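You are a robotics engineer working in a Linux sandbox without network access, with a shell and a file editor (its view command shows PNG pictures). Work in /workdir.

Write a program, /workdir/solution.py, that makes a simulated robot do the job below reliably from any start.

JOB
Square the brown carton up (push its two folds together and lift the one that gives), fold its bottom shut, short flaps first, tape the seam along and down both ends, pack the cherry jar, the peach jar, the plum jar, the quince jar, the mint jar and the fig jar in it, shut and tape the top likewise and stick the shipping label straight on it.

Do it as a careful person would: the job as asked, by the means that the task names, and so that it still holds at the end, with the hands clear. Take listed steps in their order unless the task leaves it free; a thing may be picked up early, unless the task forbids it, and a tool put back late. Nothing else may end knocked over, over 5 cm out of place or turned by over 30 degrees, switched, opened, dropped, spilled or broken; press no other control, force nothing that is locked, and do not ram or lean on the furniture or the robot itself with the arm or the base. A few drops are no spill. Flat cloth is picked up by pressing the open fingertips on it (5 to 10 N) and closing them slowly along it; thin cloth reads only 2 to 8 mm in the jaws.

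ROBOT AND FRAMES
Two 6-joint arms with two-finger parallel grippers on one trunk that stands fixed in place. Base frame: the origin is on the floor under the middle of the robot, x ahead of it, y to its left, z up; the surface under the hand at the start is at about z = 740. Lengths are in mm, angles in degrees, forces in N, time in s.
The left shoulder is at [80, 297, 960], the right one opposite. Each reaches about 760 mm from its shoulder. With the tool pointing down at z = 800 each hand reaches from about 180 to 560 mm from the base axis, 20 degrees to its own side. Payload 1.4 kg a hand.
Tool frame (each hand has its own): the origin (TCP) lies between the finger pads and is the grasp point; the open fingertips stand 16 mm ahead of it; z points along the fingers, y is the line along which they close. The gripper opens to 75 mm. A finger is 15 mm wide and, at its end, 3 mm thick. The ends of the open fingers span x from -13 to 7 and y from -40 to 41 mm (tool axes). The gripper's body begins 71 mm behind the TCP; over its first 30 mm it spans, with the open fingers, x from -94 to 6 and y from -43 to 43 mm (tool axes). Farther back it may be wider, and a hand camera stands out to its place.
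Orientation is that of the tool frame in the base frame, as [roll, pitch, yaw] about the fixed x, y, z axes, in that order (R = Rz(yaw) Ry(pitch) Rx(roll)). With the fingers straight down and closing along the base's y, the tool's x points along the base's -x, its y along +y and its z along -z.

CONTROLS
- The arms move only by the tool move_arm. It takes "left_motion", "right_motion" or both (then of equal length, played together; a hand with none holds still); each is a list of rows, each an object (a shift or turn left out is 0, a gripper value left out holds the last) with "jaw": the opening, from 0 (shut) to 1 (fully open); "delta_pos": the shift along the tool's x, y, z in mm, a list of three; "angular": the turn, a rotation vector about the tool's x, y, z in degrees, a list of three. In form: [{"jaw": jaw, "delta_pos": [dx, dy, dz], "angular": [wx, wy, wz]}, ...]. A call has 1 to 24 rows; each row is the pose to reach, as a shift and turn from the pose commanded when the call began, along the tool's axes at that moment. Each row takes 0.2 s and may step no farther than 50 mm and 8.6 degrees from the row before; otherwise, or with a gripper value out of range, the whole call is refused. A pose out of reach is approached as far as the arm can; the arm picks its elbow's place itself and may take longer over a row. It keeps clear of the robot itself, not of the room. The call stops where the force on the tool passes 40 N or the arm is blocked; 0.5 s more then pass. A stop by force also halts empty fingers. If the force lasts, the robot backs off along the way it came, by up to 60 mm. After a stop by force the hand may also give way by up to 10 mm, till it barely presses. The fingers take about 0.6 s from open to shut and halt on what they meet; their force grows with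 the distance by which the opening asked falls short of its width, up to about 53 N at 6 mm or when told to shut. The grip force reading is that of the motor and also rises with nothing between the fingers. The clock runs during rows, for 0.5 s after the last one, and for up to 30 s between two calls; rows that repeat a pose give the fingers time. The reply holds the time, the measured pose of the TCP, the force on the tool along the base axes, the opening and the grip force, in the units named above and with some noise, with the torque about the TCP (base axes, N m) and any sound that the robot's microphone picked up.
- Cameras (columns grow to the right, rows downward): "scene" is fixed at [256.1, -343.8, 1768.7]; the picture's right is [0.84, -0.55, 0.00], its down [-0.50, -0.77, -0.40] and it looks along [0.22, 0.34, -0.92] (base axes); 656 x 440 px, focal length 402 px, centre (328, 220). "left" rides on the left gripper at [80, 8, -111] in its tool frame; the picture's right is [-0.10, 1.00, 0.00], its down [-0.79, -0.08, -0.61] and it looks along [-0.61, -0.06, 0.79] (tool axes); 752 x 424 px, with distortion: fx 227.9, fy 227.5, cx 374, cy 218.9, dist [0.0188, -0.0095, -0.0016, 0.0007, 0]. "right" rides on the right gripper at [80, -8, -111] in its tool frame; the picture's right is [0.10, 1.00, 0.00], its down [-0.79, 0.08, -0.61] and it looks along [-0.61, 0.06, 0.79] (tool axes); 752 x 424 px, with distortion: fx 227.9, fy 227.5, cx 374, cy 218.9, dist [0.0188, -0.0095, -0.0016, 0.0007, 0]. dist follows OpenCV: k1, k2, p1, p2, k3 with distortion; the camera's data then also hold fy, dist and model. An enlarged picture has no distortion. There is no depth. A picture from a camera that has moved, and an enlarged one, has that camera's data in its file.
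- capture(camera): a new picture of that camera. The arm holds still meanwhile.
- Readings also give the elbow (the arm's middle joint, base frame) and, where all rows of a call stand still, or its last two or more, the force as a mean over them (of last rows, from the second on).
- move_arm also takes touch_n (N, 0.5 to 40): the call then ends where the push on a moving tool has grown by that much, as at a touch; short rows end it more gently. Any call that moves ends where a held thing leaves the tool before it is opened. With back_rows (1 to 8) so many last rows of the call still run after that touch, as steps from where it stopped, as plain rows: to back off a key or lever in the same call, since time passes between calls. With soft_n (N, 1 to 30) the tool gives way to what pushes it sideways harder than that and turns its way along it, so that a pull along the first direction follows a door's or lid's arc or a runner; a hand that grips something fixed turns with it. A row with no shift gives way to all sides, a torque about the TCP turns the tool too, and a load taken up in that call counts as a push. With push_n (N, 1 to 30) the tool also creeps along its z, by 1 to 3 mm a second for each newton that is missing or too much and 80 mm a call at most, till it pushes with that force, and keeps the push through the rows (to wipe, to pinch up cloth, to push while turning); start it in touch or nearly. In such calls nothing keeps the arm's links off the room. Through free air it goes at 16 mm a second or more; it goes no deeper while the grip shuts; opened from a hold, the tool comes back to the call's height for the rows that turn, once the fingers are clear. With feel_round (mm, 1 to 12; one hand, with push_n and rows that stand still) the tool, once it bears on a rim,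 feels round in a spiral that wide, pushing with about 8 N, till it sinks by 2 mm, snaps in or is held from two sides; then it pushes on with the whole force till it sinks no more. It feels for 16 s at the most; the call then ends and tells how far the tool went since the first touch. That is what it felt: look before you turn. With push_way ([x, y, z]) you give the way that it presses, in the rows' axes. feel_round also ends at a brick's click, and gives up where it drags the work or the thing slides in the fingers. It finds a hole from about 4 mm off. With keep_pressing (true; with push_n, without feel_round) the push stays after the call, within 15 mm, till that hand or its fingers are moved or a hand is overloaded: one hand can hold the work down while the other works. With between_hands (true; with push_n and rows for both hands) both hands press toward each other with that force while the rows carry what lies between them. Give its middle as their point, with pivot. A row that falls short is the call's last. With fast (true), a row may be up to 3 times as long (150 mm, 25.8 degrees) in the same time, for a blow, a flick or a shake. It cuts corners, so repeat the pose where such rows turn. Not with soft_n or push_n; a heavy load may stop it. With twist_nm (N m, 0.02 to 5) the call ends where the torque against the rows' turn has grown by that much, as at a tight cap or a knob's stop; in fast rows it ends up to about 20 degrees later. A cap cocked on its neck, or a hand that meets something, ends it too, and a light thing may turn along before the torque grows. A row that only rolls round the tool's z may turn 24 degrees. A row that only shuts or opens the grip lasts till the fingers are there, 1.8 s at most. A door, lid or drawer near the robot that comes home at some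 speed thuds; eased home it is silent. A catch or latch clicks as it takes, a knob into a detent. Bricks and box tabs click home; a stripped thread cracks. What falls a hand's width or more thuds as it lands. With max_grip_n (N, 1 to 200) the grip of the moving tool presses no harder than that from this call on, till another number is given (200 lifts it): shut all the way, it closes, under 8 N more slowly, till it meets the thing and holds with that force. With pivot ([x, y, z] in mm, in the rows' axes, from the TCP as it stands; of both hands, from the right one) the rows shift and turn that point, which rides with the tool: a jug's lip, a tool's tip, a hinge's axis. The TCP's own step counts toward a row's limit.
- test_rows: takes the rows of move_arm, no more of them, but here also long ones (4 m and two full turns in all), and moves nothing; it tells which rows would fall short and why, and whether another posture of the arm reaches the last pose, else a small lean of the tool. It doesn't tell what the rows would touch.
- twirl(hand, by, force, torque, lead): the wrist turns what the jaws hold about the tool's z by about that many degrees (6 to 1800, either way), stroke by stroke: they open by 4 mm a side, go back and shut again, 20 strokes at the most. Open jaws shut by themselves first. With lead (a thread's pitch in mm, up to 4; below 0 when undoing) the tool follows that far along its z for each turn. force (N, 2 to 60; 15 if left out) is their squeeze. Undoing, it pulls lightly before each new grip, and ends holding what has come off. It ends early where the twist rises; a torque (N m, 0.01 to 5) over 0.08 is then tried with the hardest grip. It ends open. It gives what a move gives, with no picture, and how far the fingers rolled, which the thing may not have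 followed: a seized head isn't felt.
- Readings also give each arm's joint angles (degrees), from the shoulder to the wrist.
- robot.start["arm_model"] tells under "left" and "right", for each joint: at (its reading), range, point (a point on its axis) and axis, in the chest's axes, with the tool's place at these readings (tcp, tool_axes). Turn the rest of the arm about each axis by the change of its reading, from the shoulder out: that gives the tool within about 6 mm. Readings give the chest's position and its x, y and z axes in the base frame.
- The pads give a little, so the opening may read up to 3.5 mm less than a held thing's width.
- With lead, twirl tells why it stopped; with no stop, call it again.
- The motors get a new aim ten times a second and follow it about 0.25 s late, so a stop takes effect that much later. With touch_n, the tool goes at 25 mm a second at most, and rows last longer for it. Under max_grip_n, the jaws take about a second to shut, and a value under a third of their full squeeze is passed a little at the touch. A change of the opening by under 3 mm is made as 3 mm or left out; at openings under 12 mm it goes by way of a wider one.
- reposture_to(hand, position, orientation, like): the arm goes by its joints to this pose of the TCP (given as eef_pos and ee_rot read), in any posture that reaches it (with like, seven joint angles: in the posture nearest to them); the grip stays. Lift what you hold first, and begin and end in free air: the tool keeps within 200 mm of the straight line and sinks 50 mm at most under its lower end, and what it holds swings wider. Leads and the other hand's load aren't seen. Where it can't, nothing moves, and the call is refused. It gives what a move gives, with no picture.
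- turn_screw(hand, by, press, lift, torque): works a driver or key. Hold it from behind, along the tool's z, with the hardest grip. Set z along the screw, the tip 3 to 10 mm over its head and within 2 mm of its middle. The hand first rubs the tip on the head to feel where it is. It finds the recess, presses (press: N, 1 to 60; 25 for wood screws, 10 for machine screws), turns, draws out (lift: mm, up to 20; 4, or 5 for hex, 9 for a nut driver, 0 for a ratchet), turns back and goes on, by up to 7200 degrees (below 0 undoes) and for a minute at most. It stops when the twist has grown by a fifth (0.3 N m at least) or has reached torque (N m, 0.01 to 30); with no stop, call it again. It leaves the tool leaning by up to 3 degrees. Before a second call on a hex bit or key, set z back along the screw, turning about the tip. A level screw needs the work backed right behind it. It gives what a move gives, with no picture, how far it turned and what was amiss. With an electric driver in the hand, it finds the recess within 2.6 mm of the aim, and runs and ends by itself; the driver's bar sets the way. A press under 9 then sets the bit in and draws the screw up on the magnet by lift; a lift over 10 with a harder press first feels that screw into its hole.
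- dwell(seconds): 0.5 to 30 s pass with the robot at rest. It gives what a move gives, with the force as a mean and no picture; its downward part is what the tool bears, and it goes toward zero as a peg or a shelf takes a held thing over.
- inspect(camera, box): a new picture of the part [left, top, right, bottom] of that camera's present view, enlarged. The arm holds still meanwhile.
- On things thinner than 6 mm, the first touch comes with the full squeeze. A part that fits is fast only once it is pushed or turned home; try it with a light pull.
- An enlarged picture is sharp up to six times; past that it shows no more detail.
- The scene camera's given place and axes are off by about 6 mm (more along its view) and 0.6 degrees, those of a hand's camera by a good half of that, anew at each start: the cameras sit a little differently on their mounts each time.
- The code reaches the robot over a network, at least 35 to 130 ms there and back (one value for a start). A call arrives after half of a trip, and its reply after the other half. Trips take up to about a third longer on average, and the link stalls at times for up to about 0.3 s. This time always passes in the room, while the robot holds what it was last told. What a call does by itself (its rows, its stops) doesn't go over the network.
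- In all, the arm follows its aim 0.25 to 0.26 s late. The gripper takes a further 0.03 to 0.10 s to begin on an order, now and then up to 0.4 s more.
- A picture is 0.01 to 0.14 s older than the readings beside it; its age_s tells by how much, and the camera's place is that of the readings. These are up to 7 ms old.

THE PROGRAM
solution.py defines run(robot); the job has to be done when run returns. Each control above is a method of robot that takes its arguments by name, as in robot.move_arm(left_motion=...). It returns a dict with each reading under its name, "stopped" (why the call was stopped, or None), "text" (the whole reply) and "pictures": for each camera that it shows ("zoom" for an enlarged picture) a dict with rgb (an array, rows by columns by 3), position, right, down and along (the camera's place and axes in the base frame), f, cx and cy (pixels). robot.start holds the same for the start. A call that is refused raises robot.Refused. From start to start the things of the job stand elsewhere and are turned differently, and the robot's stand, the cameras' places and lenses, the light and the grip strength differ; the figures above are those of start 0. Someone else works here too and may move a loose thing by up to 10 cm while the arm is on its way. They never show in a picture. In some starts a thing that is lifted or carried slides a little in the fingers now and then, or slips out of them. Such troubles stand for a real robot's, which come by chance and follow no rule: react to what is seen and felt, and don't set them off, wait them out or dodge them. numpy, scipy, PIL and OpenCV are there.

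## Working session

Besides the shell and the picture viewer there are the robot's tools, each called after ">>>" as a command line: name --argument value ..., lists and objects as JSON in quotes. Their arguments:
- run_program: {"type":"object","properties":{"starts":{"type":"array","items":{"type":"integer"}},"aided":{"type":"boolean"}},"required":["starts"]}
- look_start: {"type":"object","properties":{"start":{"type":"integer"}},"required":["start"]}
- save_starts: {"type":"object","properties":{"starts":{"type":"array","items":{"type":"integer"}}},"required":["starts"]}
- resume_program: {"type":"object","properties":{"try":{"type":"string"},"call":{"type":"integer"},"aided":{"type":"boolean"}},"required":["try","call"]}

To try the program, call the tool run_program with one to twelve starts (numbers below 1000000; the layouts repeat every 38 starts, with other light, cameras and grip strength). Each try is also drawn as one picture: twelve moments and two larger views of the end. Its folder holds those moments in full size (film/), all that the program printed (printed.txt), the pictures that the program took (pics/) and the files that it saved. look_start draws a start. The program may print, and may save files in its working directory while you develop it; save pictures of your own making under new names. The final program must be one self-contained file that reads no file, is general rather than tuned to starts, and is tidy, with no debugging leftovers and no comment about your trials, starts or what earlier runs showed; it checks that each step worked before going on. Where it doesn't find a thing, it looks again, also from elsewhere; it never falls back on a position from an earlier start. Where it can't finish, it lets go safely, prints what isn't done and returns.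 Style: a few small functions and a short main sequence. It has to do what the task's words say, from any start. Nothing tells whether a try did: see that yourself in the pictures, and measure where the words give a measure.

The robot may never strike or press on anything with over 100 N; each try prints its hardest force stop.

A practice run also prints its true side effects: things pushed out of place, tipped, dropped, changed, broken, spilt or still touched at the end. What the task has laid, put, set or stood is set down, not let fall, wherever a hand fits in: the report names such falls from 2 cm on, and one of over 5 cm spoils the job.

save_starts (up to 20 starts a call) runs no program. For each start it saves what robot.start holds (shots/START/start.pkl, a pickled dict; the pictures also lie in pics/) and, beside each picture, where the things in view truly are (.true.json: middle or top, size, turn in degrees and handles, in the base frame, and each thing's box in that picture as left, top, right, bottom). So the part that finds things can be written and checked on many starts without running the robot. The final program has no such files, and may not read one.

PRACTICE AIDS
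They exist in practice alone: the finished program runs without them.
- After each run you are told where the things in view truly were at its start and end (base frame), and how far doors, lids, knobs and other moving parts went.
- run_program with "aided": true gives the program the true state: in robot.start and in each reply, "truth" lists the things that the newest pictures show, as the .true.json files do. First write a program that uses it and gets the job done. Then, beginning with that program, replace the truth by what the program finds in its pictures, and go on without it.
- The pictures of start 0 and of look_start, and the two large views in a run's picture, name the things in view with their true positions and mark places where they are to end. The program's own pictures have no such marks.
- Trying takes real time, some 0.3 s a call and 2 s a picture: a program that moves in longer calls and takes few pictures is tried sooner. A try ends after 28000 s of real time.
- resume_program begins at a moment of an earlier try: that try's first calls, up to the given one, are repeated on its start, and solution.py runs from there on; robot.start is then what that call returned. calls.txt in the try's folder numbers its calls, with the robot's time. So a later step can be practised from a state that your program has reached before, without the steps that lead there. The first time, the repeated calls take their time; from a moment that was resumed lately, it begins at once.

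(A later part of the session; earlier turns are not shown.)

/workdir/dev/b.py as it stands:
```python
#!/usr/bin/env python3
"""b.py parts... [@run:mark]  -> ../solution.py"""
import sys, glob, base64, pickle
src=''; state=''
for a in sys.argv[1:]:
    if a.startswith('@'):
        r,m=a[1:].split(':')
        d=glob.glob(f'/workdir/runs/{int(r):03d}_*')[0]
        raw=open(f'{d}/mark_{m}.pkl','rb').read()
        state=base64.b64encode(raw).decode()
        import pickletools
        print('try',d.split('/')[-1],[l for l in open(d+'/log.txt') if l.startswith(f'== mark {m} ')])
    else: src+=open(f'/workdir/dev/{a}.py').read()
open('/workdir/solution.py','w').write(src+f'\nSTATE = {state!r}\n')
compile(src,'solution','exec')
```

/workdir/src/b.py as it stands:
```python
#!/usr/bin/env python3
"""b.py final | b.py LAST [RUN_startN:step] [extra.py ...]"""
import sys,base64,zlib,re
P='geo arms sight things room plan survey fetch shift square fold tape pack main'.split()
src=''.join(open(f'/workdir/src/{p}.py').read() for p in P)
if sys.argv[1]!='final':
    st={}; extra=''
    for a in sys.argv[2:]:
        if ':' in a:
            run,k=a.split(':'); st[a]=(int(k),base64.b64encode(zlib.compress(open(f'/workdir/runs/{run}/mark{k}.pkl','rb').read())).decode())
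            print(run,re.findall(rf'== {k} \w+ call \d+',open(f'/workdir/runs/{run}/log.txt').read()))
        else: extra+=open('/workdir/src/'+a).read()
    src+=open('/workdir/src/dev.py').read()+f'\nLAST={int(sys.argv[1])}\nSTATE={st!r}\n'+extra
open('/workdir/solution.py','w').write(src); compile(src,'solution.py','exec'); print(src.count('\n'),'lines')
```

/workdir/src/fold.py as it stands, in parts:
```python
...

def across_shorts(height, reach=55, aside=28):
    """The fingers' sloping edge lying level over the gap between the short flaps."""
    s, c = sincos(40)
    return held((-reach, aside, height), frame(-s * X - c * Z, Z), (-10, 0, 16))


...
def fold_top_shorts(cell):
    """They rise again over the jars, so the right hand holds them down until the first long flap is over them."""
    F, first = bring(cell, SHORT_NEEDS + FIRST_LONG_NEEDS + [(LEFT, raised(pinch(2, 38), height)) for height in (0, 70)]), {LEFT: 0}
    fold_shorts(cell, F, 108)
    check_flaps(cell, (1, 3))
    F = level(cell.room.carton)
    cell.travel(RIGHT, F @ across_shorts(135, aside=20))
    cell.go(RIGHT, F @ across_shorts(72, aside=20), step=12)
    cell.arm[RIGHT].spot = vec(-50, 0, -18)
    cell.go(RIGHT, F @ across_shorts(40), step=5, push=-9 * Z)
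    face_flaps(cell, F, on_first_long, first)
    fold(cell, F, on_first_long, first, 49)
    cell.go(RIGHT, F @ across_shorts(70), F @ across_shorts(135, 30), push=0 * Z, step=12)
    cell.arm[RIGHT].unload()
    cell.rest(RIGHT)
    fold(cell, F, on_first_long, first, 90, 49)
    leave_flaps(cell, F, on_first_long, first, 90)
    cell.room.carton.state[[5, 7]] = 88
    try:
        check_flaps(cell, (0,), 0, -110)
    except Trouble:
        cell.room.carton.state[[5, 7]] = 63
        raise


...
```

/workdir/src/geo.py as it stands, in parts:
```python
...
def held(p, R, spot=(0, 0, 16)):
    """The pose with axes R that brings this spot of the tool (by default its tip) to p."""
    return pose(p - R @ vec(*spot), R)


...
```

```bash
cd /workdir/src && ./e <<'E'
sub('fold.py','''def across_shorts(height, reach=55, aside=28):''','''def across_shorts(height, reach=55):''')
sub('fold.py','''held((-reach, aside, height)''','''held((-reach, 21, height)''')
sub('fold.py','''across_shorts(135, aside=20)''','''across_shorts(135)''')
sub('fold.py','''across_shorts(72, aside=20)''','''across_shorts(72)''')
sub('fold.py','''first, 49)''','''first, 42)''')
sub('fold.py','''first, 90, 49)''','''first, 90, 42)''')
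E
diff fold.py fold_122.txt
cd ../runs; sed -n '/^== 5/,/^== 8/p' 123_start83/log.txt | grep -vE "^ fold|^ touch" | cut -c1-230 | head -24; grep -E "TROUBLE" -A3 123_start75/log.txt | sed -n 5,9p | cut -c1-200; cd ../src; cat tape.py | sed -n 62,112p
```

```text
28c28
<     return held((-reach, 21, height), frame(-s * X - c * Z, Z), (-10, 0, 16))
---
>     return held((-reach, 20, height), frame(-s * X - c * Z, Z), (-10, 0, 16))
130c130
<     fold(cell, F, on_first_long, first, 42)
---
>     fold(cell, F, on_first_long, first, 41)
134c134
<     fold(cell, F, on_first_long, first, 90, 42)
---
>     fold(cell, F, on_first_long, first, 90, 41)
137,141c137
<     try:
<         check_flaps(cell, (0,), 0, -110)
<     except Trouble:
<         cell.room.carton.state[[5, 7]] = 63
<         raise
---
>     check_flaps(cell, (0,))
== 5 fold_bottom_longs call 246 t 485
 shift carry l [405 77 -82] to [470 -40 -35] ease 8
 at [465 -38 -34] ease 7
 at [465 -38 -34] ease 25
 likelier (0, 2) 0 -168
 [285] s5 est [467 -42 -35 89 52 90 52 90] sup [0.85, 0.93, 0.86] true [474 -45 861] az -36 up -1.00 bbf:53 btf:2 bw:92 fbf:53 lbf:90 rbf:90 rw:88
== 6 tape_seam call 285 t 559
 at [467 -42 -35] ease 8
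 gun in hand [2.5 -2.9 -0.1 0.4] 1.0 rest pitch 0.4 [-133 -17 28]
 [328] heard: snap
 tape [122 -1 32]P6r1 [-85 -4 58]P4r4 [-126 7 -0]P8r0 [-116 3 3]P8r1
 put tape gun r [320 -510 20] -> [320 -510 20] w 21.8
 gun in hand [0.3 -0.3 1.2 0.9] 1.0 rest pitch -1.7 [-127 -28 26]
 likelier (0, 2) 52 8
TROUBLE 2 the tape has a gap check_tape:1980 < check_tape:2378 < tape_seam:2000
 [345] | l [276 233 1065] off [-3 4 -3] P[-2 2 3] w0.0 | r [278 -229 1068] off [-2 0 -0] P[-2 -2 5] w0.0
 [346] tr2 est [474 -45 -31 88 88 90 88 90] sup [0.89, 0.95, 0.84] true [483 -47 861] az -32 up -1.00 bbf:90 btf:1 bw:92 fbf:90 lbf:90 rbf:90 rw:88
 at [470 -46 -31] ease 5
 gun in hand [2.5 -2.5 2.1 0.9] 1.0 rest pitch -0.4 [-132 -18 28]
 [390] heard: snap
 tape [126 -1 34]P7r1 [-87 -1 58]P5r4 [-122 2 -2]P8r2
 put tape gun r [320 -510 20] -> [320 -510 20] w 21.8
 gun in hand [-0.3 -1.5 1.4 0.9] 1.0 rest pitch -2.1 [-124 -29 25]
 likelier (0, 2) 52 -25
--
TROUBLE 2 stopped in row 1 (right hand): the force on the to check:340 < carry:1444 < bring:1532 < fold_top_shorts:1858
 [587] | l [283 225 1071] off [-0 -0 -0] P[-0 0 1] w0.0 | r [492 -20 891] off [-0 -0 -0] P[-0 1 -0] w16.0
 [588] tr2 est [450 -7 -88 92 0 63 0 63] sup [0.87, 0.91, 0.89] true [431 -22 787] az -75 up 1.00 btf:2 fbf:90 ftf:2 ltf:62 rbf:90 rtf:64 rw:90
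 at [418 -28 -76] ease 13

def draw_tape(cell, F):
    """Rolls up the far end, along the seam and down the near end; the left hand makes way once the roller holds the flaps."""
    roll(cell, F, (148, 90, 85), (145, 0, 85), step=25)
    tape_end(cell, F, 128, 85, -10, 34)
    roll(cell, F, (134, 72, 83), (104, 70, 83), (98, 64, 83))
    roll(cell, F, (96, 63, 83), (96, 62, 83), push=(0, -13))
    cell.lift(25, LEFT)
    cell.go(LEFT, raised(F @ BESIDE_SEAM, 30), jaw=0)
    cell.press({LEFT: F @ BESIDE_SEAM}, {LEFT: -18 * Z})
    if not roll(cell, F, (60, 62, 82), (20, 62, 80), (-20, 62, 78), (-60, 62, 76), (-102, 62, 75), push=(0, -14), step=10):
        raise Trouble('the tape does not stick to the seam')
    roll(cell, F, (-110, 64, 55), (-128, 65, 48), (-138, 50, 44), step=8)
    tape_end(cell, F, -128, 44, 32, -10)
    roll(cell, F, (-145, 35, 58), (-140, 70, 75), (-100, 100, 82), (-40, 130, 82, -50), step=12)
    cell.room.carton.state[4:8] = 90


def check_tape(cell):
    """Makes sure that tape covers the seam and runs down the near end; the far end is hidden and was checked by ear."""
    carton, views = cell.room.carton, check_flaps(cell, (0, 2), 52, 45)
    points, borne, shown = at(level(carton), STRIP[:, None] + np.outer((0, -56, 56), Y)), 0, 0
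    for view in views:
        rgb, seen = view.sample(view.rgb, points)
        orange = (rgb[..., 0] - rgb[..., 2]) / (rgb.sum(-1) + 20)
        facing = (unit(view.camera()[:3, 3] - points[:, 0]) * (STRIP_FACES @ level(carton)[:3, :3].T)).sum(1)
        weight = seen.all(1) * np.maximum(facing - 0.25, 0)
        borne, shown = borne + weight * (orange[:, 0] - orange[:, 1:].mean(1)), shown + weight
    if (borne < 0.07 * shown).any():
        carton.state[[4, 6]] = 88
        raise Trouble('the tape has a gap')


def tape_seam(cell):
    if cell.room.carton.state[[4, 6]].min() < 89:
        keep_parked(cell)
        F = bring(cell, TAPE_NEEDS, TAPE_BODY, 0.5)
        take_gun(cell, [WORK_GRIP])
        cell.room.gun.state = cell.room.gun_park.copy()
        cell.travel(RIGHT, F @ gun_at(140, 130, 80, -110) @ cell.arm[RIGHT].grip)
        press_seam(cell, F)
        seen = check_gun(cell)
        planned, spare = [margin(RIGHT, F @ TAPE_WAY @ grip).min() for grip in (WORK_GRIP, cell.arm[RIGHT].grip)]
        if not seen or spare < min(planned - 4, 0):
            raise Trouble('the gun has slipped in the fingers')
        cell.arm[RIGHT].spot = at(inv(cell.arm[RIGHT].grip), ROLLER)
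        draw_tape(cell, F)
        cell.lift(40, LEFT)
        cell.rest(LEFT)
        put(cell, RIGHT, cell.room.gun_park)
    check_tape(cell)
```

```bash
cd /workdir/src && (OMP_NUM_THREADS=1 OPENBLAS_NUM_THREADS=1 timeout 400 python3 dry.py 13 2>&1 | tail -3) && ./b.py final && cp ../solution.py final_125.txt && python3 -m pyflakes ../solution.py 2>&1 | head; grep -n -i "truth\|debug\|start [0-9]\|open(" ../solution.py | head
```

```text
 77 164s 3d17 4c16 4c15 5c9 5c11 7h18 7h3 7h20 7h7 8c16 9c11 10c7 | 
 78 149s 3d17 4c18 5c9 7h18 7h10 7h20 7h14 8c18 9c13 10c7 10c7 | 
 79 93s 3d17 4c20 5c9 5c11 7h18 7h9 7h14 8c18 9c13 10c7 | 
2223 lines
python3.13: No module named pyflakes
```

>>> run_program --starts '[85,86,87,88,89,90,91,92,93,94]'

```text
start 85: the program ran to its end; ended at 1395 s after 706 calls; force stops 0; side effects: none; picture: runs/125_start85/film.png
truly, at the start (base frame, mm): cherry jar middle [434.0, 298.0, 770.0], turned 159.0 degrees; brown carton inside top [468.0, 113.0, 818.0], turned -87.0 degrees; peach jar middle [330.0, 244.0, 770.0], turned -130.0 degrees; plum jar middle [525.0, 525.0, 770.0], turned -178.0 degrees; quince jar middle [695.0, 195.0, 770.0], turned 15.0 degrees; mint jar middle [350.0, 395.0, 770.0], turned -92.0 degrees; fig jar middle [594.0, 511.0, 770.0], turned -88.0 degrees; shipping label middle [552.0, -402.0, 815.0], turned -97.0 degrees; brown carton back bottom flap middle [433.0, -39.0, 751.0], turned to 0.0 degrees (shut 90.0, open 0.0); brown carton front bottom flap middle [424.0, 110.0, 742.0], turned to 0.0 degrees (shut 90.0, open 0.0); brown carton left bottom flap middle [426.0, 146.0, 748.0], turned to 0.0 degrees (shut 90.0, open 0.0); brown carton back wall middle [516.0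, -35.0, 751.0], turned to 178.0 degrees (shut 90.0, open 0.0); brown carton left wall middle [506.0, 150.0, 748.0], turned to 2.0 degrees (shut 90.0, open 0.0); brown carton back top flap middle [600.0, -30.0, 751.0], turned to 0.0 degrees (shut 90.0, open 0.0); brown carton front top flap middle [591.0, 120.0, 742.0], turned to 0.0 degrees (shut 90.0, open 0.0); brown carton left top flap middle [585.0, 155.0, 748.0], turned to 0.0 degrees (shut 90.0, open 0.0)
truly, at the end (base frame, mm): brown carton middle [511.0, 50.0, 787.0], turned -38.0 degrees; shipping label middle [446.0, -41.0, 835.0], turned -130.0 degrees; brown carton left top flap middle [409.0, 35.0, 829.0], turned to 89.9 degrees (shut 90.0, open 0.0); brown carton back top flap middle [445.0, -44.0, 833.0], turned to 90.1 degrees (shut 90.0, open 0.0); brown carton left wall middle [378.0, 57.0, 787.0], turned to 87.4 degrees (shut 90.0, open 0.0); brown carton back wall middle [421.0, -74.0, 787.0], turned to 92.6 degrees (shut 90.0, open 0.0); brown carton front top flap middle [487.0, 20.0, 833.0], turned to 90.2 degrees (shut 90.0, open 0.0); brown carton right top flap middle [523.0, -59.0, 829.0], turned to 89.9 degrees (shut 90.0, open 0.0); red tape gun middle [548.0, -250.0, 769.0], turned 4.0 degrees; brown carton right wall middle [554.0, -81.0, 787.0], turned to 87.4 degrees (shut 90.0, open 0.0)
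truly, parts that move: brown carton back bottom flap turns from 90 (shut) to 0 (open) degrees: 0 at the start, -41.4 to 90.4 on the way, 90 at the end; brown carton front bottom flap turns from 90 (shut) to 0 (open) degrees: 0 at the start, 0 to 90.4 on the way, 90 at the end; brown carton left bottom flap turns from 90 (shut) to 0 (open) degrees: 0 at the start, 0 to 153.1 on the way, 89.7 at the end; brown carton back wall turns from 90 (shut) to 0 (open) degrees: 178 at the start, 45 to 178 on the way, 92.6 at the end; brown carton left wall turns from 90 (shut) to 0 (open) degrees: 2 at the start, 2 to 135 on the way, 87.4 at the end; brown carton back top flap turns from 90 (shut) to 0 (open) degrees: 0 at the start, -4.4 to 90.3 on the way, 90.1 at the end; brown carton front top flap turns from 90 (shut) to 0 (open) degrees: 0 at the start, -2.7 to 90.3 on the way, 90.2 at the end; brown carton left top flap turns from 90 (shut) to 0 (open) degrees: 0 at the start, -1.4 to 105.6 on the way, 89.9 at the end

start 86: the program ran to its end; ended at 1475 s after 708 calls; force stops 0; side effects: none; picture: runs/125_start86/film.png
truly, at the start (base frame, mm): brown carton middle [411.0, 72.0, 742.0], turned -93.0 degrees; cherry jar middle [267.0, 253.0, 770.0], turned -127.0 degrees; brown carton inside top [372.0, 74.0, 818.0], turned -93.0 degrees; peach jar middle [520.0, 264.0, 770.0], turned 87.0 degrees; plum jar middle [420.0, 241.0, 770.0], turned -125.0 degrees; quince jar middle [383.0, 377.0, 770.0], turned 86.0 degrees; mint jar middle [594.0, -17.0, 770.0], turned -21.0 degrees; fig jar middle [557.0, 397.0, 770.0], turned 18.0 degrees; shipping label middle [539.0, -483.0, 815.0], turned -71.0 degrees; brown carton left bottom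 flap middle [333.0, 111.0, 748.0], turned to 0.0 degrees (shut 90.0, open 0.0); brown carton left wall middle [413.0, 107.0, 748.0], turned to 2.0 degrees (shut 90.0, open 0.0); brown carton front bottom flap middle [328.0, 76.0, 742.0], turned to 0.0 degrees (shut 90.0, open 0.0); red tape gun middle [426.0, -293.0, 769.0], turned 3.0 degrees; brown carton left top flap middle [493.0, 103.0, 748.0], turned to 0.0 degrees (shut 90.0, open 0.0); brown carton front top flap middle [495.0, 67.0, 742.0], turned to 0.0 degrees (shut 90.0, open 0.0); label feeder middle [563.0, -475.0, 777.0], turned -71.0 degrees
truly, at the end (base frame, mm): brown carton middle [510.0, 40.0, 787.0], turned -41.0 degrees; shipping label middle [426.0, -49.0, 835.0], turned 49.0 degrees; brown carton back top flap middle [437.0, -49.0, 833.0], turned to 90.2 degrees (shut 90.0, open 0.0); brown carton left top flap middle [406.0, 30.0, 829.0], turned to 89.9 degrees (shut 90.0, open 0.0); brown carton left wall middle [376.0, 54.0, 787.0], turned to 88.5 degrees (shut 90.0, open 0.0); brown carton back wall middle [411.0, -78.0, 787.0], turned to 91.5 degrees (shut 90.0, open 0.0); red tape gun middle [455.0, -298.0, 769.0], turned 1.0 degrees; brown carton right top flap middle [515.0, -68.0, 829.0], turned to 89.9 degrees (shut 90.0, open 0.0); brown carton front top flap middle [484.0, 11.0, 833.0], turned to 90.2 degrees (shut 90.0, open 0.0); brown carton right wall middle [545.0, -93.0, 787.0], turned to 88.5 degrees (shut 90.0, open 0.0)
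truly, parts that move: brown carton left bottom flap turns from 90 (shut) to 0 (open) degrees: 0 at the start, 0 to 147.9 on the way, 89.7 at the end; brown carton left wall turns from 90 (shut) to 0 (open) degrees: 2 at the start, 2 to 135 on the way, 88.5 at the end; brown carton front bottom flap turns from 90 (shut) to 0 (open) degrees: 0 at the start, -0.1 to 90.4 on the way, 90 at the end; brown carton left top flap turns from 90 (shut) to 0 (open) degrees: 0 at the start, -1.1 to 105 on the way, 89.9 at the end; brown carton front top flap turns from 90 (shut) to 0 (open) degrees: 0 at the start, -3.9 to 90.3 on the way, 90.2 at the end; brown carton right bottom flap turns from 90 (shut) to 0 (open) degrees: -0 at the start, -0 to 149.2 on the way, 89.7 at the end; brown carton back bottom flap turns from 90 (shut) to 0 (open) degrees: 0 at the start, -42.5 to 90.4 on the way, 90 at the end; brown carton right wall turns from 90 (shut) to 0 (open) degrees: 2 at the start, 2 to 88.7 on the way, 88.5 at the end

start 87: the program ran to its end; ended at 1591 s after 768 calls; force stops 0; side effects: none; picture: runs/125_start87/film.png
truly, at the start (base frame, mm): cherry jar middle [330.0, 453.0, 770.0], turned 12.0 degrees; brown carton inside top [446.0, 91.0, 818.0], turned -113.0 degrees; peach jar middle [455.0, 253.0, 770.0], turned 151.0 degrees; plum jar middle [315.0, 234.0, 770.0], turned 154.0 degrees; quince jar middle [370.0, 343.0, 770.0], turned 39.0 degrees; mint jar middle [619.0, 253.0, 770.0], turned -113.0 degrees; fig jar middle [481.0, 374.0, 770.0], turned -177.0 degrees; shipping label middle [398.0, -480.0, 815.0], turned -95.0 degrees; brown carton back bottom flap middle [347.0, -30.0, 751.0], turned to 0.0 degrees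 (shut 90.0, open 0.0); brown carton right bottom flap middle [337.0, -64.0, 744.0], turned to -0.0 degrees (shut 90.0, open 0.0); brown carton back wall middle [424.0, -63.0, 751.0], turned to 178.0 degrees (shut 90.0, open 0.0); brown carton front bottom flap middle [406.0, 108.0, 742.0], turned to 0.0 degrees (shut 90.0, open 0.0); brown carton left bottom flap middle [423.0, 139.0, 748.0], turned to 0.0 degrees (shut 90.0, open 0.0); brown carton left wall middle [497.0, 108.0, 748.0], turned to 2.0 degrees (shut 90.0, open 0.0); brown carton back top flap middle [502.0, -95.0, 751.0], turned to 0.0 degrees (shut 90.0, open 0.0); brown carton front top flap middle [560.0, 43.0, 742.0], turned to 0.0 degrees (shut 90.0, open 0.0)
truly, at the end (base frame, mm): brown carton middle [516.0, 35.0, 787.0], turned -41.0 degrees; shipping label middle [436.0, -49.0, 835.0], turned 49.0 degrees; brown carton back top flap middle [441.0, -52.0, 833.0], turned to 90.2 degrees (shut 90.0, open 0.0); brown carton left top flap middle [410.0, 25.0, 829.0], turned to 89.9 degrees (shut 90.0, open 0.0); brown carton back wall middle [416.0, -81.0, 787.0], turned to 90.2 degrees (shut 90.0, open 0.0); brown carton left wall middle [381.0, 50.0, 787.0], turned to 89.8 degrees (shut 90.0, open 0.0); brown carton right top flap middle [522.0, -71.0, 829.0], turned to 89.9 degrees (shut 90.0, open 0.0); red tape gun middle [486.0, -299.0, 769.0], turned 9.0 degrees; brown carton front top flap middle [491.0, 7.0, 833.0], turned to 90.2 degrees (shut 90.0, open 0.0); label feeder middle [424.0, -483.0, 777.0], turned -95.0 degrees; brown carton right wall middle [550.0, -96.0, 787.0], turned to 89.8 degrees (shut 90.0, open 0.0)
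truly, parts that move: brown carton back bottom flap turns from 90 (shut) to 0 (open) degrees: 0 at the start, -41.8 to 90.7 on the way, 90 at the end; brown carton right bottom flap turns from 90 (shut) to 0 (open) degrees: -0 at the start, -0 to 151.9 on the way, 89.7 at the end; brown carton back wall turns from 90 (shut) to 0 (open) degrees: 178 at the start, 45 to 178 on the way, 90.2 at the end; brown carton front bottom flap turns from 90 (shut) to 0 (open) degrees: 0 at the start, 0 to 90.5 on the way, 90 at the end; brown carton left bottom flap turns from 90 (shut) to 0 (open) degrees: 0 at the start, 0 to 152.6 on the way, 89.7 at the end; brown carton left wall turns from 90 (shut) to 0 (open) degrees: 2 at the start, 2 to 135 on the way, 89.8 at the end; brown carton back top flap turns from 90 (shut) to 0 (open) degrees: 0 at the start, -4.3 to 90.3 on the way, 90.2 at the end; brown carton front top flap turns from 90 (shut) to 0 (open) degrees: 0 at the start, -15.8 to 90.3 on the way, 90.2 at the end
fold_top_shorts: the flaps do not stay down

start 88: the program ran to its end; ended at 1537 s after 760 calls; force stops 0; side effects: none; picture: runs/125_start88/film.png
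truly, at the start (base frame, mm): cherry jar middle [492.0, 340.0, 770.0], turned 35.0 degrees; brown carton inside top [359.0, 161.0, 818.0], turned -117.0 degrees; peach jar middle [247.0, 313.0, 770.0], turned 61.0 degrees; plum jar middle [250.0, 207.0, 770.0], turned -72.0 degrees; quince jar middle [406.0, 483.0, 770.0], turned 177.0 degrees; mint jar middle [540.0, 485.0, 770.0], turned -125.0 degrees; fig jar middle [352.0, 370.0, 770.0], turned 63.0 degrees; shipping label middle [389.0, -437.0, 815.0], turned -109.0 degrees; brown carton back wall middle [327.0, 9.0, 751.0], turned to 178.0 degrees (shut 90.0, open 0.0); brown carton back bottom flap middle [252.0, 47.0, 751.0], turned to 0.0 degrees (shut 90.0, open 0.0); brown carton back top flap middle [401.0, -29.0, 751.0], turned to 0.0 degrees (shut 90.0, open 0.0); brown carton front bottom flap middle [320.0, 181.0, 742.0], turned to 0.0 degrees (shut 90.0, open 0.0); brown carton left wall middle [410.0, 174.0, 748.0], turned to 2.0 degrees (shut 90.0, open 0.0); brown carton left bottom flap middle [339.0, 210.0, 748.0], turned to 0.0 degrees (shut 90.0, open 0.0); brown carton front top flap middle [469.0, 105.0, 742.0], turned to 0.0 degrees (shut 90.0, open 0.0); brown carton left top flap middle [482.0, 138.0, 748.0], turned to 0.0 degrees (shut 90.0, open 0.0)
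truly, at the end (base frame, mm): brown carton middle [521.0, 61.0, 787.0], turned -35.0 degrees; shipping label middle [467.0, -39.0, 835.0], turned -126.0 degrees; red tape gun middle [421.0, -247.0, 769.0], turned -3.0 degrees; brown carton left top flap middle [420.0, 39.0, 829.0], turned to 89.9 degrees (shut 90.0, open 0.0); brown carton left wall middle [387.0, 59.0, 787.0], turned to 87.6 degrees (shut 90.0, open 0.0); brown carton back top flap middle [460.0, -38.0, 833.0], turned to 90.1 degrees (shut 90.0, open 0.0); brown carton back wall middle [438.0, -69.0, 787.0], turned to 92.4 degrees (shut 90.0, open 0.0); brown carton front top flap middle [499.0, 29.0, 833.0], turned to 90.2 degrees (shut 90.0, open 0.0); label feeder middle [413.0, -446.0, 777.0], turned -109.0 degrees; brown carton right top flap middle [539.0, -47.0, 829.0], turned to 89.9 degrees (shut 90.0, open 0.0); brown carton right wall middle [572.0, -68.0, 787.0], turned to 87.6 degrees (shut 90.0, open 0.0)
truly, parts that move: brown carton back wall turns from 90 (shut) to 0 (open) degrees: 178 at the start, 45 to 178 on the way, 92.4 at the end; brown carton back bottom flap turns from 90 (shut) to 0 (open) degrees: 0 at the start, -40.2 to 90.3 on the way, 90 at the end; brown carton back top flap turns from 90 (shut) to 0 (open) degrees: 0 at the start, -4.2 to 90.3 on the way, 90.1 at the end; brown carton front bottom flap turns from 90 (shut) to 0 (open) degrees: 0 at the start, 0 to 90.3 on the way, 90 at the end; brown carton left wall turns from 90 (shut) to 0 (open) degrees: 2 at the start, 2 to 135 on the way, 87.6 at the end; brown carton left bottom flap turns from 90 (shut) to 0 (open) degrees: 0 at the start, 0 to 148.7 on the way, 89.7 at the end; brown carton front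 top flap turns from 90 (shut) to 0 (open) degrees: 0 at the start, -0.5 to 90.3 on the way, 90.2 at the end; brown carton left top flap turns from 90 (shut) to 0 (open) degrees: 0 at the start, -1.5 to 104.8 on the way, 89.9 at the end
turn_over: the carton was moved
stick_label: the label does not lie straight on the carton

start 89: the program ran to its end; ended at 1629 s after 791 calls; force stops 0; side effects: none; picture: runs/125_start89/film.png
truly, at the start (base frame, mm): brown carton middle [469.0, 20.0, 742.0], turned -77.0 degrees; cherry jar middle [583.0, 237.0, 770.0], turned -92.0 degrees; brown carton inside top [431.0, 11.0, 818.0], turned -77.0 degrees; peach jar middle [681.0, 202.0, 770.0], turned 148.0 degrees; plum jar middle [411.0, 323.0, 770.0], turned 33.0 degrees; quince jar middle [386.0, 237.0, 770.0], turned 140.0 degrees; mint jar middle [497.0, 245.0, 770.0], turned -94.0 degrees; fig jar middle [403.0, 411.0, 770.0], turned -107.0 degrees; shipping label middle [608.0, -487.0, 815.0], turned -53.0 degrees; brown carton front bottom flap middle [388.0, 2.0, 742.0], turned to 0.0 degrees (shut 90.0, open 0.0); brown carton left bottom flap middle [384.0, 37.0, 748.0], turned to 0.0 degrees (shut 90.0, open 0.0); brown carton back bottom flap middle [420.0, -145.0, 751.0], turned to 0.0 degrees (shut 90.0, open 0.0); brown carton left wall middle [462.0, 54.0, 748.0], turned to 2.0 degrees (shut 90.0, open 0.0); brown carton back wall middle [502.0, -126.0, 751.0], turned to 178.0 degrees (shut 90.0, open 0.0); brown carton left top flap middle [540.0, 72.0, 748.0], turned to 0.0 degrees (shut 90.0, open 0.0); brown carton front top flap middle [551.0, 38.0, 742.0], turned to 0.0 degrees (shut 90.0, open 0.0)
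truly, at the end (base frame, mm): brown carton middle [531.0, 51.0, 787.0], turned -38.0 degrees; shipping label middle [455.0, -35.0, 835.0], turned 53.0 degrees; brown carton back top flap middle [466.0, -44.0, 833.0], turned to 90.2 degrees (shut 90.0, open 0.0); brown carton left top flap middle [429.0, 34.0, 829.0], turned to 89.9 degrees (shut 90.0, open 0.0); brown carton back wall middle [443.0, -74.0, 787.0], turned to 92.5 degrees (shut 90.0, open 0.0); brown carton left wall middle [398.0, 56.0, 787.0], turned to 87.5 degrees (shut 90.0, open 0.0); brown carton right top flap middle [545.0, -58.0, 829.0], turned to 89.9 degrees (shut 90.0, open 0.0); brown carton front top flap middle [508.0, 21.0, 833.0], turned to 90.2 degrees (shut 90.0, open 0.0); red tape gun middle [516.0, -310.0, 769.0], turned -3.0 degrees; brown carton right wall middle [576.0, -80.0, 787.0], turned to 87.5 degrees (shut 90.0, open 0.0)
truly, parts that move: brown carton front bottom flap turns from 90 (shut) to 0 (open) degrees: 0 at the start, 0 to 90.3 on the way, 90 at the end; brown carton left bottom flap turns from 90 (shut) to 0 (open) degrees: 0 at the start, 0 to 148.8 on the way, 89.7 at the end; brown carton back bottom flap turns from 90 (shut) to 0 (open) degrees: 0 at the start, -38.8 to 90.4 on the way, 90 at the end; brown carton left wall turns from 90 (shut) to 0 (open) degrees: 2 at the start, 2 to 135 on the way, 87.5 at the end; brown carton back wall turns from 90 (shut) to 0 (open) degrees: 178 at the start, 45 to 178 on the way, 92.5 at the end; brown carton left top flap turns from 90 (shut) to 0 (open) degrees: 0 at the start, -0.7 to 105.7 on the way, 89.9 at the end; brown carton front top flap turns from 90 (shut) to 0 (open) degrees: 0 at the start,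 -0.8 to 90.3 on the way, 90.2 at the end; brown carton right bottom flap turns from 90 (shut) to 0 (open) degrees: -0 at the start, -0.1 to 149.7 on the way, 89.7 at the end
pack_jars: the jar is not in the fingers
tape_seam: the tape has a gap

start 90: the program ran to its end; ended at 1474 s after 716 calls; force stops 0; side effects: none; picture: runs/125_start90/film.png
truly, at the start (base frame, mm): brown carton middle [332.0, 53.0, 742.0], turned -79.0 degrees; cherry jar middle [409.0, 270.0, 770.0], turned 40.0 degrees; brown carton inside top [293.0, 46.0, 818.0], turned -79.0 degrees; peach jar middle [606.0, 425.0, 770.0], turned -115.0 degrees; plum jar middle [633.0, -5.0, 770.0], turned 128.0 degrees; quince jar middle [518.0, 222.0, 770.0], turned -172.0 degrees; mint jar middle [617.0, 77.0, 770.0], turned 6.0 degrees; fig jar middle [440.0, 419.0, 770.0], turned -155.0 degrees; shipping label middle [544.0, -447.0, 815.0], turned -103.0 degrees; brown carton back bottom flap middle [277.0, -110.0, 751.0], turned to 0.0 degrees (shut 90.0, open 0.0); brown carton front bottom flap middle [250.0, 37.0, 742.0], turned to 0.0 degrees (shut 90.0, open 0.0); brown carton back wall middle [360.0, -94.0, 751.0], turned to 178.0 degrees (shut 90.0, open 0.0); brown carton left bottom flap middle [247.0, 73.0, 748.0], turned to 0.0 degrees (shut 90.0, open 0.0); brown carton left wall middle [325.0, 87.0, 748.0], turned to 2.0 degrees (shut 90.0, open 0.0); brown carton back top flap middle [442.0, -79.0, 751.0], turned to 0.0 degrees (shut 90.0, open 0.0); brown carton front top flap middle [414.0, 68.0, 742.0], turned to 0.0 degrees (shut 90.0, open 0.0)
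truly, at the end (base frame, mm): brown carton middle [516.0, 48.0, 787.0], turned -39.0 degrees; shipping label middle [445.0, -47.0, 835.0], turned 51.0 degrees; brown carton left top flap middle [412.0, 33.0, 829.0], turned to 89.9 degrees (shut 90.0, open 0.0); brown carton left wall middle [382.0, 56.0, 787.0], turned to 88.5 degrees (shut 90.0, open 0.0); brown carton back top flap middle [447.0, -45.0, 833.0], turned to 90.2 degrees (shut 90.0, open 0.0); brown carton back wall middle [423.0, -75.0, 787.0], turned to 91.5 degrees (shut 90.0, open 0.0); brown carton front top flap middle [492.0, 18.0, 833.0], turned to 90.2 degrees (shut 90.0, open 0.0); red tape gun middle [486.0, -283.0, 769.0], turned 8.0 degrees; brown carton right top flap middle [526.0, -60.0, 829.0], turned to 89.9 degrees (shut 90.0, open 0.0); brown carton right wall middle [557.0, -83.0, 787.0], turned to 88.5 degrees (shut 90.0, open 0.0)
truly, parts that move: brown carton back bottom flap turns from 90 (shut) to 0 (open) degrees: 0 at the start, -43.1 to 90.5 on the way, 90 at the end; brown carton front bottom flap turns from 90 (shut) to 0 (open) degrees: 0 at the start, 0 to 90.5 on the way, 90 at the end; brown carton back wall turns from 90 (shut) to 0 (open) degrees: 178 at the start, 45 to 178 on the way, 91.5 at the end; brown carton left bottom flap turns from 90 (shut) to 0 (open) degrees: 0 at the start, 0 to 151.9 on the way, 89.7 at the end; brown carton left wall turns from 90 (shut) to 0 (open) degrees: 2 at the start, 2 to 135 on the way, 88.5 at the end; brown carton back top flap turns from 90 (shut) to 0 (open) degrees: 0 at the start, -3.6 to 90.3 on the way, 90.2 at the end; brown carton front top flap turns from 90 (shut) to 0 (open) degrees: 0 at the start, -3.9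 to 90.3 on the way, 90.2 at the end; brown carton left top flap turns from 90 (shut) to 0 (open) degrees: 0 at the start, -1 to 105 on the way, 89.9 at the end

start 91: the program ran to its end; ended at 1269 s after 535 calls; force stops 0; side effects: post carton back top is still touched; post carton front top is still touched; picture: runs/125_start91/film.png
truly, at the start (base frame, mm): brown carton middle [404.0, 42.0, 742.0], turned -84.0 degrees; cherry jar middle [593.0, 381.0, 770.0], turned 110.0 degrees; brown carton inside top [365.0, 38.0, 818.0], turned -84.0 degrees; peach jar middle [570.0, 285.0, 770.0], turned -22.0 degrees; plum jar middle [393.0, 305.0, 770.0], turned -81.0 degrees; quince jar middle [348.0, 219.0, 770.0], turned 65.0 degrees; mint jar middle [695.0, 333.0, 770.0], turned 49.0 degrees; fig jar middle [499.0, 450.0, 770.0], turned 166.0 degrees; shipping label middle [567.0, -471.0, 815.0], turned -93.0 degrees; brown carton front bottom flap middle [321.0, 34.0, 742.0], turned to 0.0 degrees (shut 90.0, open 0.0); brown carton left bottom flap middle [321.0, 69.0, 748.0], turned to 0.0 degrees (shut 90.0, open 0.0); brown carton back bottom flap middle [336.0, -115.0, 751.0], turned to 0.0 degrees (shut 90.0, open 0.0); brown carton left wall middle [400.0, 77.0, 748.0], turned to 2.0 degrees (shut 90.0, open 0.0); brown carton back wall middle [419.0, -107.0, 751.0], turned to 178.0 degrees (shut 90.0, open 0.0); brown carton left top flap middle [480.0, 85.0, 748.0], turned to 0.0 degrees (shut 90.0, open 0.0); brown carton front top flap middle [487.0, 51.0, 742.0], turned to 0.0 degrees (shut 90.0, open 0.0)
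truly, at the end (base frame, mm): brown carton middle [288.0, 105.0, 861.0], turned -173.0 degrees; cherry jar middle [410.0, 546.0, 770.0], turned -148.0 degrees; brown carton inside top [327.0, 28.0, 872.0], turned -173.0 degrees; peach jar middle [421.0, 477.0, 770.0], turned -54.0 degrees; plum jar middle [348.0, 428.0, 770.0], turned -132.0 degrees; quince jar middle [345.0, 595.0, 770.0], turned -141.0 degrees; mint jar middle [345.0, 497.0, 770.0], turned 138.0 degrees; fig jar middle [471.0, 413.0, 770.0], turned 117.0 degrees; shipping label middle [567.0, -471.0, 815.0], turned -93.0 degrees; brown carton right wall middle [248.0, 23.0, 965.0], turned to 87.4 degrees (shut 90.0, open 0.0); brown carton right bottom flap middle [301.0, 23.0, 945.0], turned to 89.6 degrees (shut 90.0, open 0.0); brown carton front bottom flap middle [332.0, 67.0, 876.0], turned to 88.9 degrees (shut 90.0, open 0.0); brown carton right top flap middle [173.0, 23.0, 936.0], turned to 0.3 degrees (shut 90.0, open 0.0); brown carton back wall middle [289.0, -49.0, 861.0], turned to 92.6 degrees (shut 90.0, open 0.0); brown carton front top flap middle [210.0, 105.0, 831.0], turned to -0.4 degrees (shut 90.0, open 0.0); brown carton back bottom flap middle [333.0, -11.0, 880.0], turned to 86.6 degrees (shut 90.0, open 0.0)
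truly, parts that move: brown carton front bottom flap turns from 90 (shut) to 0 (open) degrees: 0 at the start, 0 to 90.4 on the way, 88.9 at the end; brown carton left bottom flap turns from 90 (shut) to 0 (open) degrees: 0 at the start, 0 to 152.9 on the way, 90.2 at the end; brown carton back bottom flap turns from 90 (shut) to 0 (open) degrees: 0 at the start, -41.6 to 90.4 on the way, 86.6 at the end; brown carton left wall turns from 90 (shut) to 0 (open) degrees: 2 at the start, 2 to 135 on the way, 87.5 at the end; brown carton back wall turns from 90 (shut) to 0 (open) degrees: 178 at the start, 45 to 178 on the way, 92.6 at the end; brown carton left top flap turns from 90 (shut) to 0 (open) degrees: 0 at the start, -0.8 to 0.4 on the way, -0.8 at the end; brown carton front top flap turns from 90 (shut) to 0 (open) degrees: 0 at the start, -5 to 3.4 on the way, -0.4 at the end; brown carton back top flap turns from 90 (shut) to 0 (open) degrees: 0 at the start, -3.2 to 4.1 on the way, 0.4 at the end
turn_over: the carton was not found
turn_over: the carton was not found
turn_over: the carton was not found
turn_over: the carton was not found
turn_over: the carton was not found
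turn_over: the carton was not found
turn_over: the carton was not found
turn_over: the carton was not found
turn_over: the carton was not found
turn_over: the carton was not found
not done: turn_over, pack_jars, fold_top_shorts, fold_top_longs, tape_seam, stick_label, return_gun

start 92: the program ran to its end; ended at 1530 s after 740 calls; force stops 0; side effects: none; picture: runs/125_start92/film.png
truly, at the start (base frame, mm): cherry jar middle [511.0, 303.0, 770.0], turned -140.0 degrees; brown carton inside top [421.0, 25.0, 818.0], turned -96.0 degrees; peach jar middle [561.0, 182.0, 770.0], turned 13.0 degrees; plum jar middle [716.0, 39.0, 770.0], turned 118.0 degrees; quince jar middle [619.0, 299.0, 770.0], turned -37.0 degrees; mint jar middle [698.0, 206.0, 770.0], turned 126.0 degrees; fig jar middle [468.0, 186.0, 770.0], turned 0.0 degrees; shipping label middle [751.0, -509.0, 815.0], turned -107.0 degrees; brown carton back bottom flap middle [362.0, -120.0, 751.0], turned to 0.0 degrees (shut 90.0, open 0.0); brown carton back wall middle [446.0, -128.0, 751.0], turned to 178.0 degrees (shut 90.0, open 0.0); brown carton front bottom flap middle [377.0, 29.0, 742.0], turned to 0.0 degrees (shut 90.0, open 0.0); brown carton left bottom flap middle [384.0, 64.0, 748.0], turned to 0.0 degrees (shut 90.0, open 0.0); brown carton back top flap middle [529.0, -136.0, 751.0], turned to 0.0 degrees (shut 90.0, open 0.0); brown carton left wall middle [464.0, 56.0, 748.0], turned to 2.0 degrees (shut 90.0, open 0.0); brown carton front top flap middle [544.0, 13.0, 742.0], turned to 0.0 degrees (shut 90.0, open 0.0); brown carton left top flap middle [543.0, 48.0, 748.0], turned to 0.0 degrees (shut 90.0, open 0.0)
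truly, at the end (base frame, mm): brown carton middle [523.0, 72.0, 787.0], turned -37.0 degrees; shipping label middle [452.0, -15.0, 835.0], turned 52.0 degrees; brown carton left top flap middle [421.0, 55.0, 829.0], turned to 89.9 degrees (shut 90.0, open 0.0); brown carton left wall middle [390.0, 77.0, 787.0], turned to 87.4 degrees (shut 90.0, open 0.0); brown carton back top flap middle [458.0, -24.0, 833.0], turned to 90.1 degrees (shut 90.0, open 0.0); brown carton back wall middle [435.0, -54.0, 787.0], turned to 92.6 degrees (shut 90.0, open 0.0); brown carton front top flap middle [500.0, 42.0, 833.0], turned to 90.2 degrees (shut 90.0, open 0.0); brown carton right top flap middle [537.0, -36.0, 829.0], turned to 89.9 degrees (shut 90.0, open 0.0); brown carton right wall middle [568.0, -58.0, 787.0], turned to 87.4 degrees (shut 90.0, open 0.0)
truly, parts that move: brown carton back bottom flap turns from 90 (shut) to 0 (open) degrees: 0 at the start, -42.5 to 90.3 on the way, 90 at the end; brown carton back wall turns from 90 (shut) to 0 (open) degrees: 178 at the start, 45 to 178 on the way, 92.6 at the end; brown carton front bottom flap turns from 90 (shut) to 0 (open) degrees: 0 at the start, 0 to 90.4 on the way, 90 at the end; brown carton left bottom flap turns from 90 (shut) to 0 (open) degrees: 0 at the start, 0 to 148.6 on the way, 89.7 at the end; brown carton back top flap turns from 90 (shut) to 0 (open) degrees: 0 at the start, -4.2 to 90.3 on the way, 90.1 at the end; brown carton left wall turns from 90 (shut) to 0 (open) degrees: 2 at the start, 2 to 135 on the way, 87.4 at the end; brown carton front top flap turns from 90 (shut) to 0 (open) degrees: 0 at the start, -0.7 to 90.3 on the way, 90.2 at the end; brown carton left top flap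 turns from 90 (shut) to 0 (open) degrees: 0 at the start, -1.2 to 105.8 on the way, 89.9 at the end

start 93: the program ran to its end; ended at 1576 s after 758 calls; force stops 0; side effects: none; picture: runs/125_start93/film.png
truly, at the start (base frame, mm): brown carton middle [450.0, 203.0, 742.0], turned -80.0 degrees; cherry jar middle [450.0, 400.0, 770.0], turned 5.0 degrees; brown carton inside top [411.0, 195.0, 818.0], turned -80.0 degrees; peach jar middle [308.0, 313.0, 770.0], turned -139.0 degrees; plum jar middle [654.0, 239.0, 770.0], turned 11.0 degrees; quince jar middle [539.0, 386.0, 770.0], turned -17.0 degrees; mint jar middle [343.0, 495.0, 770.0], turned -5.0 degrees; fig jar middle [538.0, 469.0, 770.0], turned -82.0 degrees; shipping label middle [501.0, -387.0, 815.0], turned -56.0 degrees; brown carton back bottom flap middle [395.0, 40.0, 751.0], turned to 0.0 degrees (shut 90.0, open 0.0); brown carton front bottom flap middle [368.0, 187.0, 742.0], turned to 0.0 degrees (shut 90.0, open 0.0); brown carton back wall middle [477.0, 55.0, 751.0], turned to 178.0 degrees (shut 90.0, open 0.0); brown carton left bottom flap middle [365.0, 223.0, 748.0], turned to 0.0 degrees (shut 90.0, open 0.0); brown carton left wall middle [444.0, 237.0, 748.0], turned to 2.0 degrees (shut 90.0, open 0.0); brown carton back top flap middle [560.0, 70.0, 751.0], turned to 0.0 degrees (shut 90.0, open 0.0); brown carton left top flap middle [523.0, 251.0, 748.0], turned to 0.0 degrees (shut 90.0, open 0.0)
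truly, at the end (base frame, mm): brown carton middle [499.0, 135.0, 787.0], turned -31.0 degrees; shipping label middle [442.0, 33.0, 835.0], turned 58.0 degrees; brown carton left top flap middle [399.0, 108.0, 829.0], turned to 89.9 degrees (shut 90.0, open 0.0); brown carton left wall middle [366.0, 126.0, 787.0], turned to 87.5 degrees (shut 90.0, open 0.0); brown carton front top flap middle [479.0, 102.0, 833.0], turned to 90.2 degrees (shut 90.0, open 0.0); brown carton back top flap middle [444.0, 33.0, 833.0], turned to 90.1 degrees (shut 90.0, open 0.0); red tape gun middle [481.0, -192.0, 769.0], turned 1.0 degrees; brown carton back wall middle [424.0, 1.0, 787.0], turned to 92.5 degrees (shut 90.0, open 0.0); brown carton right top flap middle [523.0, 28.0, 829.0], turned to 89.9 degrees (shut 90.0, open 0.0); label feeder middle [523.0, -373.0, 777.0], turned -56.0 degrees
truly, parts that move: brown carton back bottom flap turns from 90 (shut) to 0 (open) degrees: 0 at the start, -40.1 to 90.4 on the way, 90 at the end; brown carton front bottom flap turns from 90 (shut) to 0 (open) degrees: 0 at the start, -2.5 to 90.4 on the way, 90 at the end; brown carton back wall turns from 90 (shut) to 0 (open) degrees: 178 at the start, 45 to 178 on the way, 92.5 at the end; brown carton left bottom flap turns from 90 (shut) to 0 (open) degrees: 0 at the start, 0 to 150.1 on the way, 89.7 at the end; brown carton left wall turns from 90 (shut) to 0 (open) degrees: 2 at the start, 2 to 135 on the way, 87.5 at the end; brown carton back top flap turns from 90 (shut) to 0 (open) degrees: 0 at the start, -6 to 90.3 on the way, 90.1 at the end; brown carton left top flap turns from 90 (shut) to 0 (open) degrees: 0 at the start, -1.4 to 105.9 on the way, 89.9 at the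 end; brown carton right bottom flap turns from 90 (shut) to 0 (open) degrees: -0 at the start, -0.1 to 148.4 on the way, 89.7 at the end

start 94: the program ran to its end; ended at 1502 s after 716 calls; force stops 0; side effects: none; picture: runs/125_start94/film.png
truly, at the start (base frame, mm): brown carton middle [390.0, 160.0, 742.0], turned -90.0 degrees; cherry jar middle [403.0, 326.0, 770.0], turned -178.0 degrees; brown carton inside top [350.0, 160.0, 818.0], turned -90.0 degrees; peach jar middle [448.0, 518.0, 770.0], turned -76.0 degrees; plum jar middle [218.0, 285.0, 770.0], turned 2.0 degrees; quince jar middle [574.0, 468.0, 770.0], turned 13.0 degrees; mint jar middle [346.0, 539.0, 770.0], turned 162.0 degrees; fig jar middle [596.0, 334.0, 770.0], turned -74.0 degrees; shipping label middle [475.0, -340.0, 815.0], turned -90.0 degrees; brown carton back bottom flap middle [306.0, 10.0, 751.0], turned to 0.0 degrees (shut 90.0, open 0.0); brown carton back wall middle [390.0, 10.0, 751.0], turned to 178.0 degrees (shut 90.0, open 0.0); brown carton front bottom flap middle [306.0, 160.0, 742.0], turned to 0.0 degrees (shut 90.0, open 0.0); brown carton left bottom flap middle [310.0, 195.0, 748.0], turned to 0.0 degrees (shut 90.0, open 0.0); brown carton left wall middle [390.0, 195.0, 748.0], turned to 2.0 degrees (shut 90.0, open 0.0); brown carton back top flap middle [474.0, 10.0, 751.0], turned to 0.0 degrees (shut 90.0, open 0.0); brown carton front top flap middle [474.0, 160.0, 742.0], turned to 0.0 degrees (shut 90.0, open 0.0)
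truly, at the end (base frame, mm): brown carton middle [497.0, 122.0, 787.0], turned -32.0 degrees; shipping label middle [437.0, 21.0, 835.0], turned 57.0 degrees; brown carton left top flap middle [397.0, 96.0, 829.0], turned to 89.9 degrees (shut 90.0, open 0.0); brown carton left wall middle [364.0, 115.0, 787.0], turned to 87.4 degrees (shut 90.0, open 0.0); brown carton front top flap middle [477.0, 90.0, 833.0], turned to 90.2 degrees (shut 90.0, open 0.0); red tape gun middle [401.0, -196.0, 769.0], turned 9.0 degrees; brown carton back top flap middle [441.0, 21.0, 833.0], turned to 90.1 degrees (shut 90.0, open 0.0); brown carton back wall middle [421.0, -11.0, 787.0], turned to 92.6 degrees (shut 90.0, open 0.0); label feeder middle [501.0, -340.0, 777.0], turned -90.0 degrees; brown carton right top flap middle [521.0, 15.0, 829.0], turned to 89.9 degrees (shut 90.0, open 0.0)
truly, parts that move: brown carton back bottom flap turns from 90 (shut) to 0 (open) degrees: 0 at the start, -46.2 to 90.4 on the way, 90 at the end; brown carton back wall turns from 90 (shut) to 0 (open) degrees: 178 at the start, 45 to 178 on the way, 92.6 at the end; brown carton front bottom flap turns from 90 (shut) to 0 (open) degrees: 0 at the start, -6.3 to 90.4 on the way, 90 at the end; brown carton left bottom flap turns from 90 (shut) to 0 (open) degrees: 0 at the start, 0 to 150.8 on the way, 89.7 at the end; brown carton left wall turns from 90 (shut) to 0 (open) degrees: 2 at the start, 2 to 135 on the way, 87.4 at the end; brown carton back top flap turns from 90 (shut) to 0 (open) degrees: 0 at the start, -3.6 to 90.3 on the way, 90.1 at the end; brown carton front top flap turns from 90 (shut) to 0 (open) degrees: 0 at the start, -6.6 to 90.3 on the way, 90.2 at the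 end; brown carton left top flap turns from 90 (shut) to 0 (open) degrees: 0 at the start, -0.9 to 105.3 on the way, 89.9 at the end
pack_jars: stopped in row 5 (left hand): the held thing left the tool; the commanded pose is now the measured one
```

```bash
cd /workdir
cmp solution.py src/final_125.txt && echo same; python3 src/chk.py 125 85 86 87 88 89
```

```text
same
85 [361, 707]
86 [376, 707]
87 [349, 769]
88 [355, 715]
89 [368, 732, 794]
```

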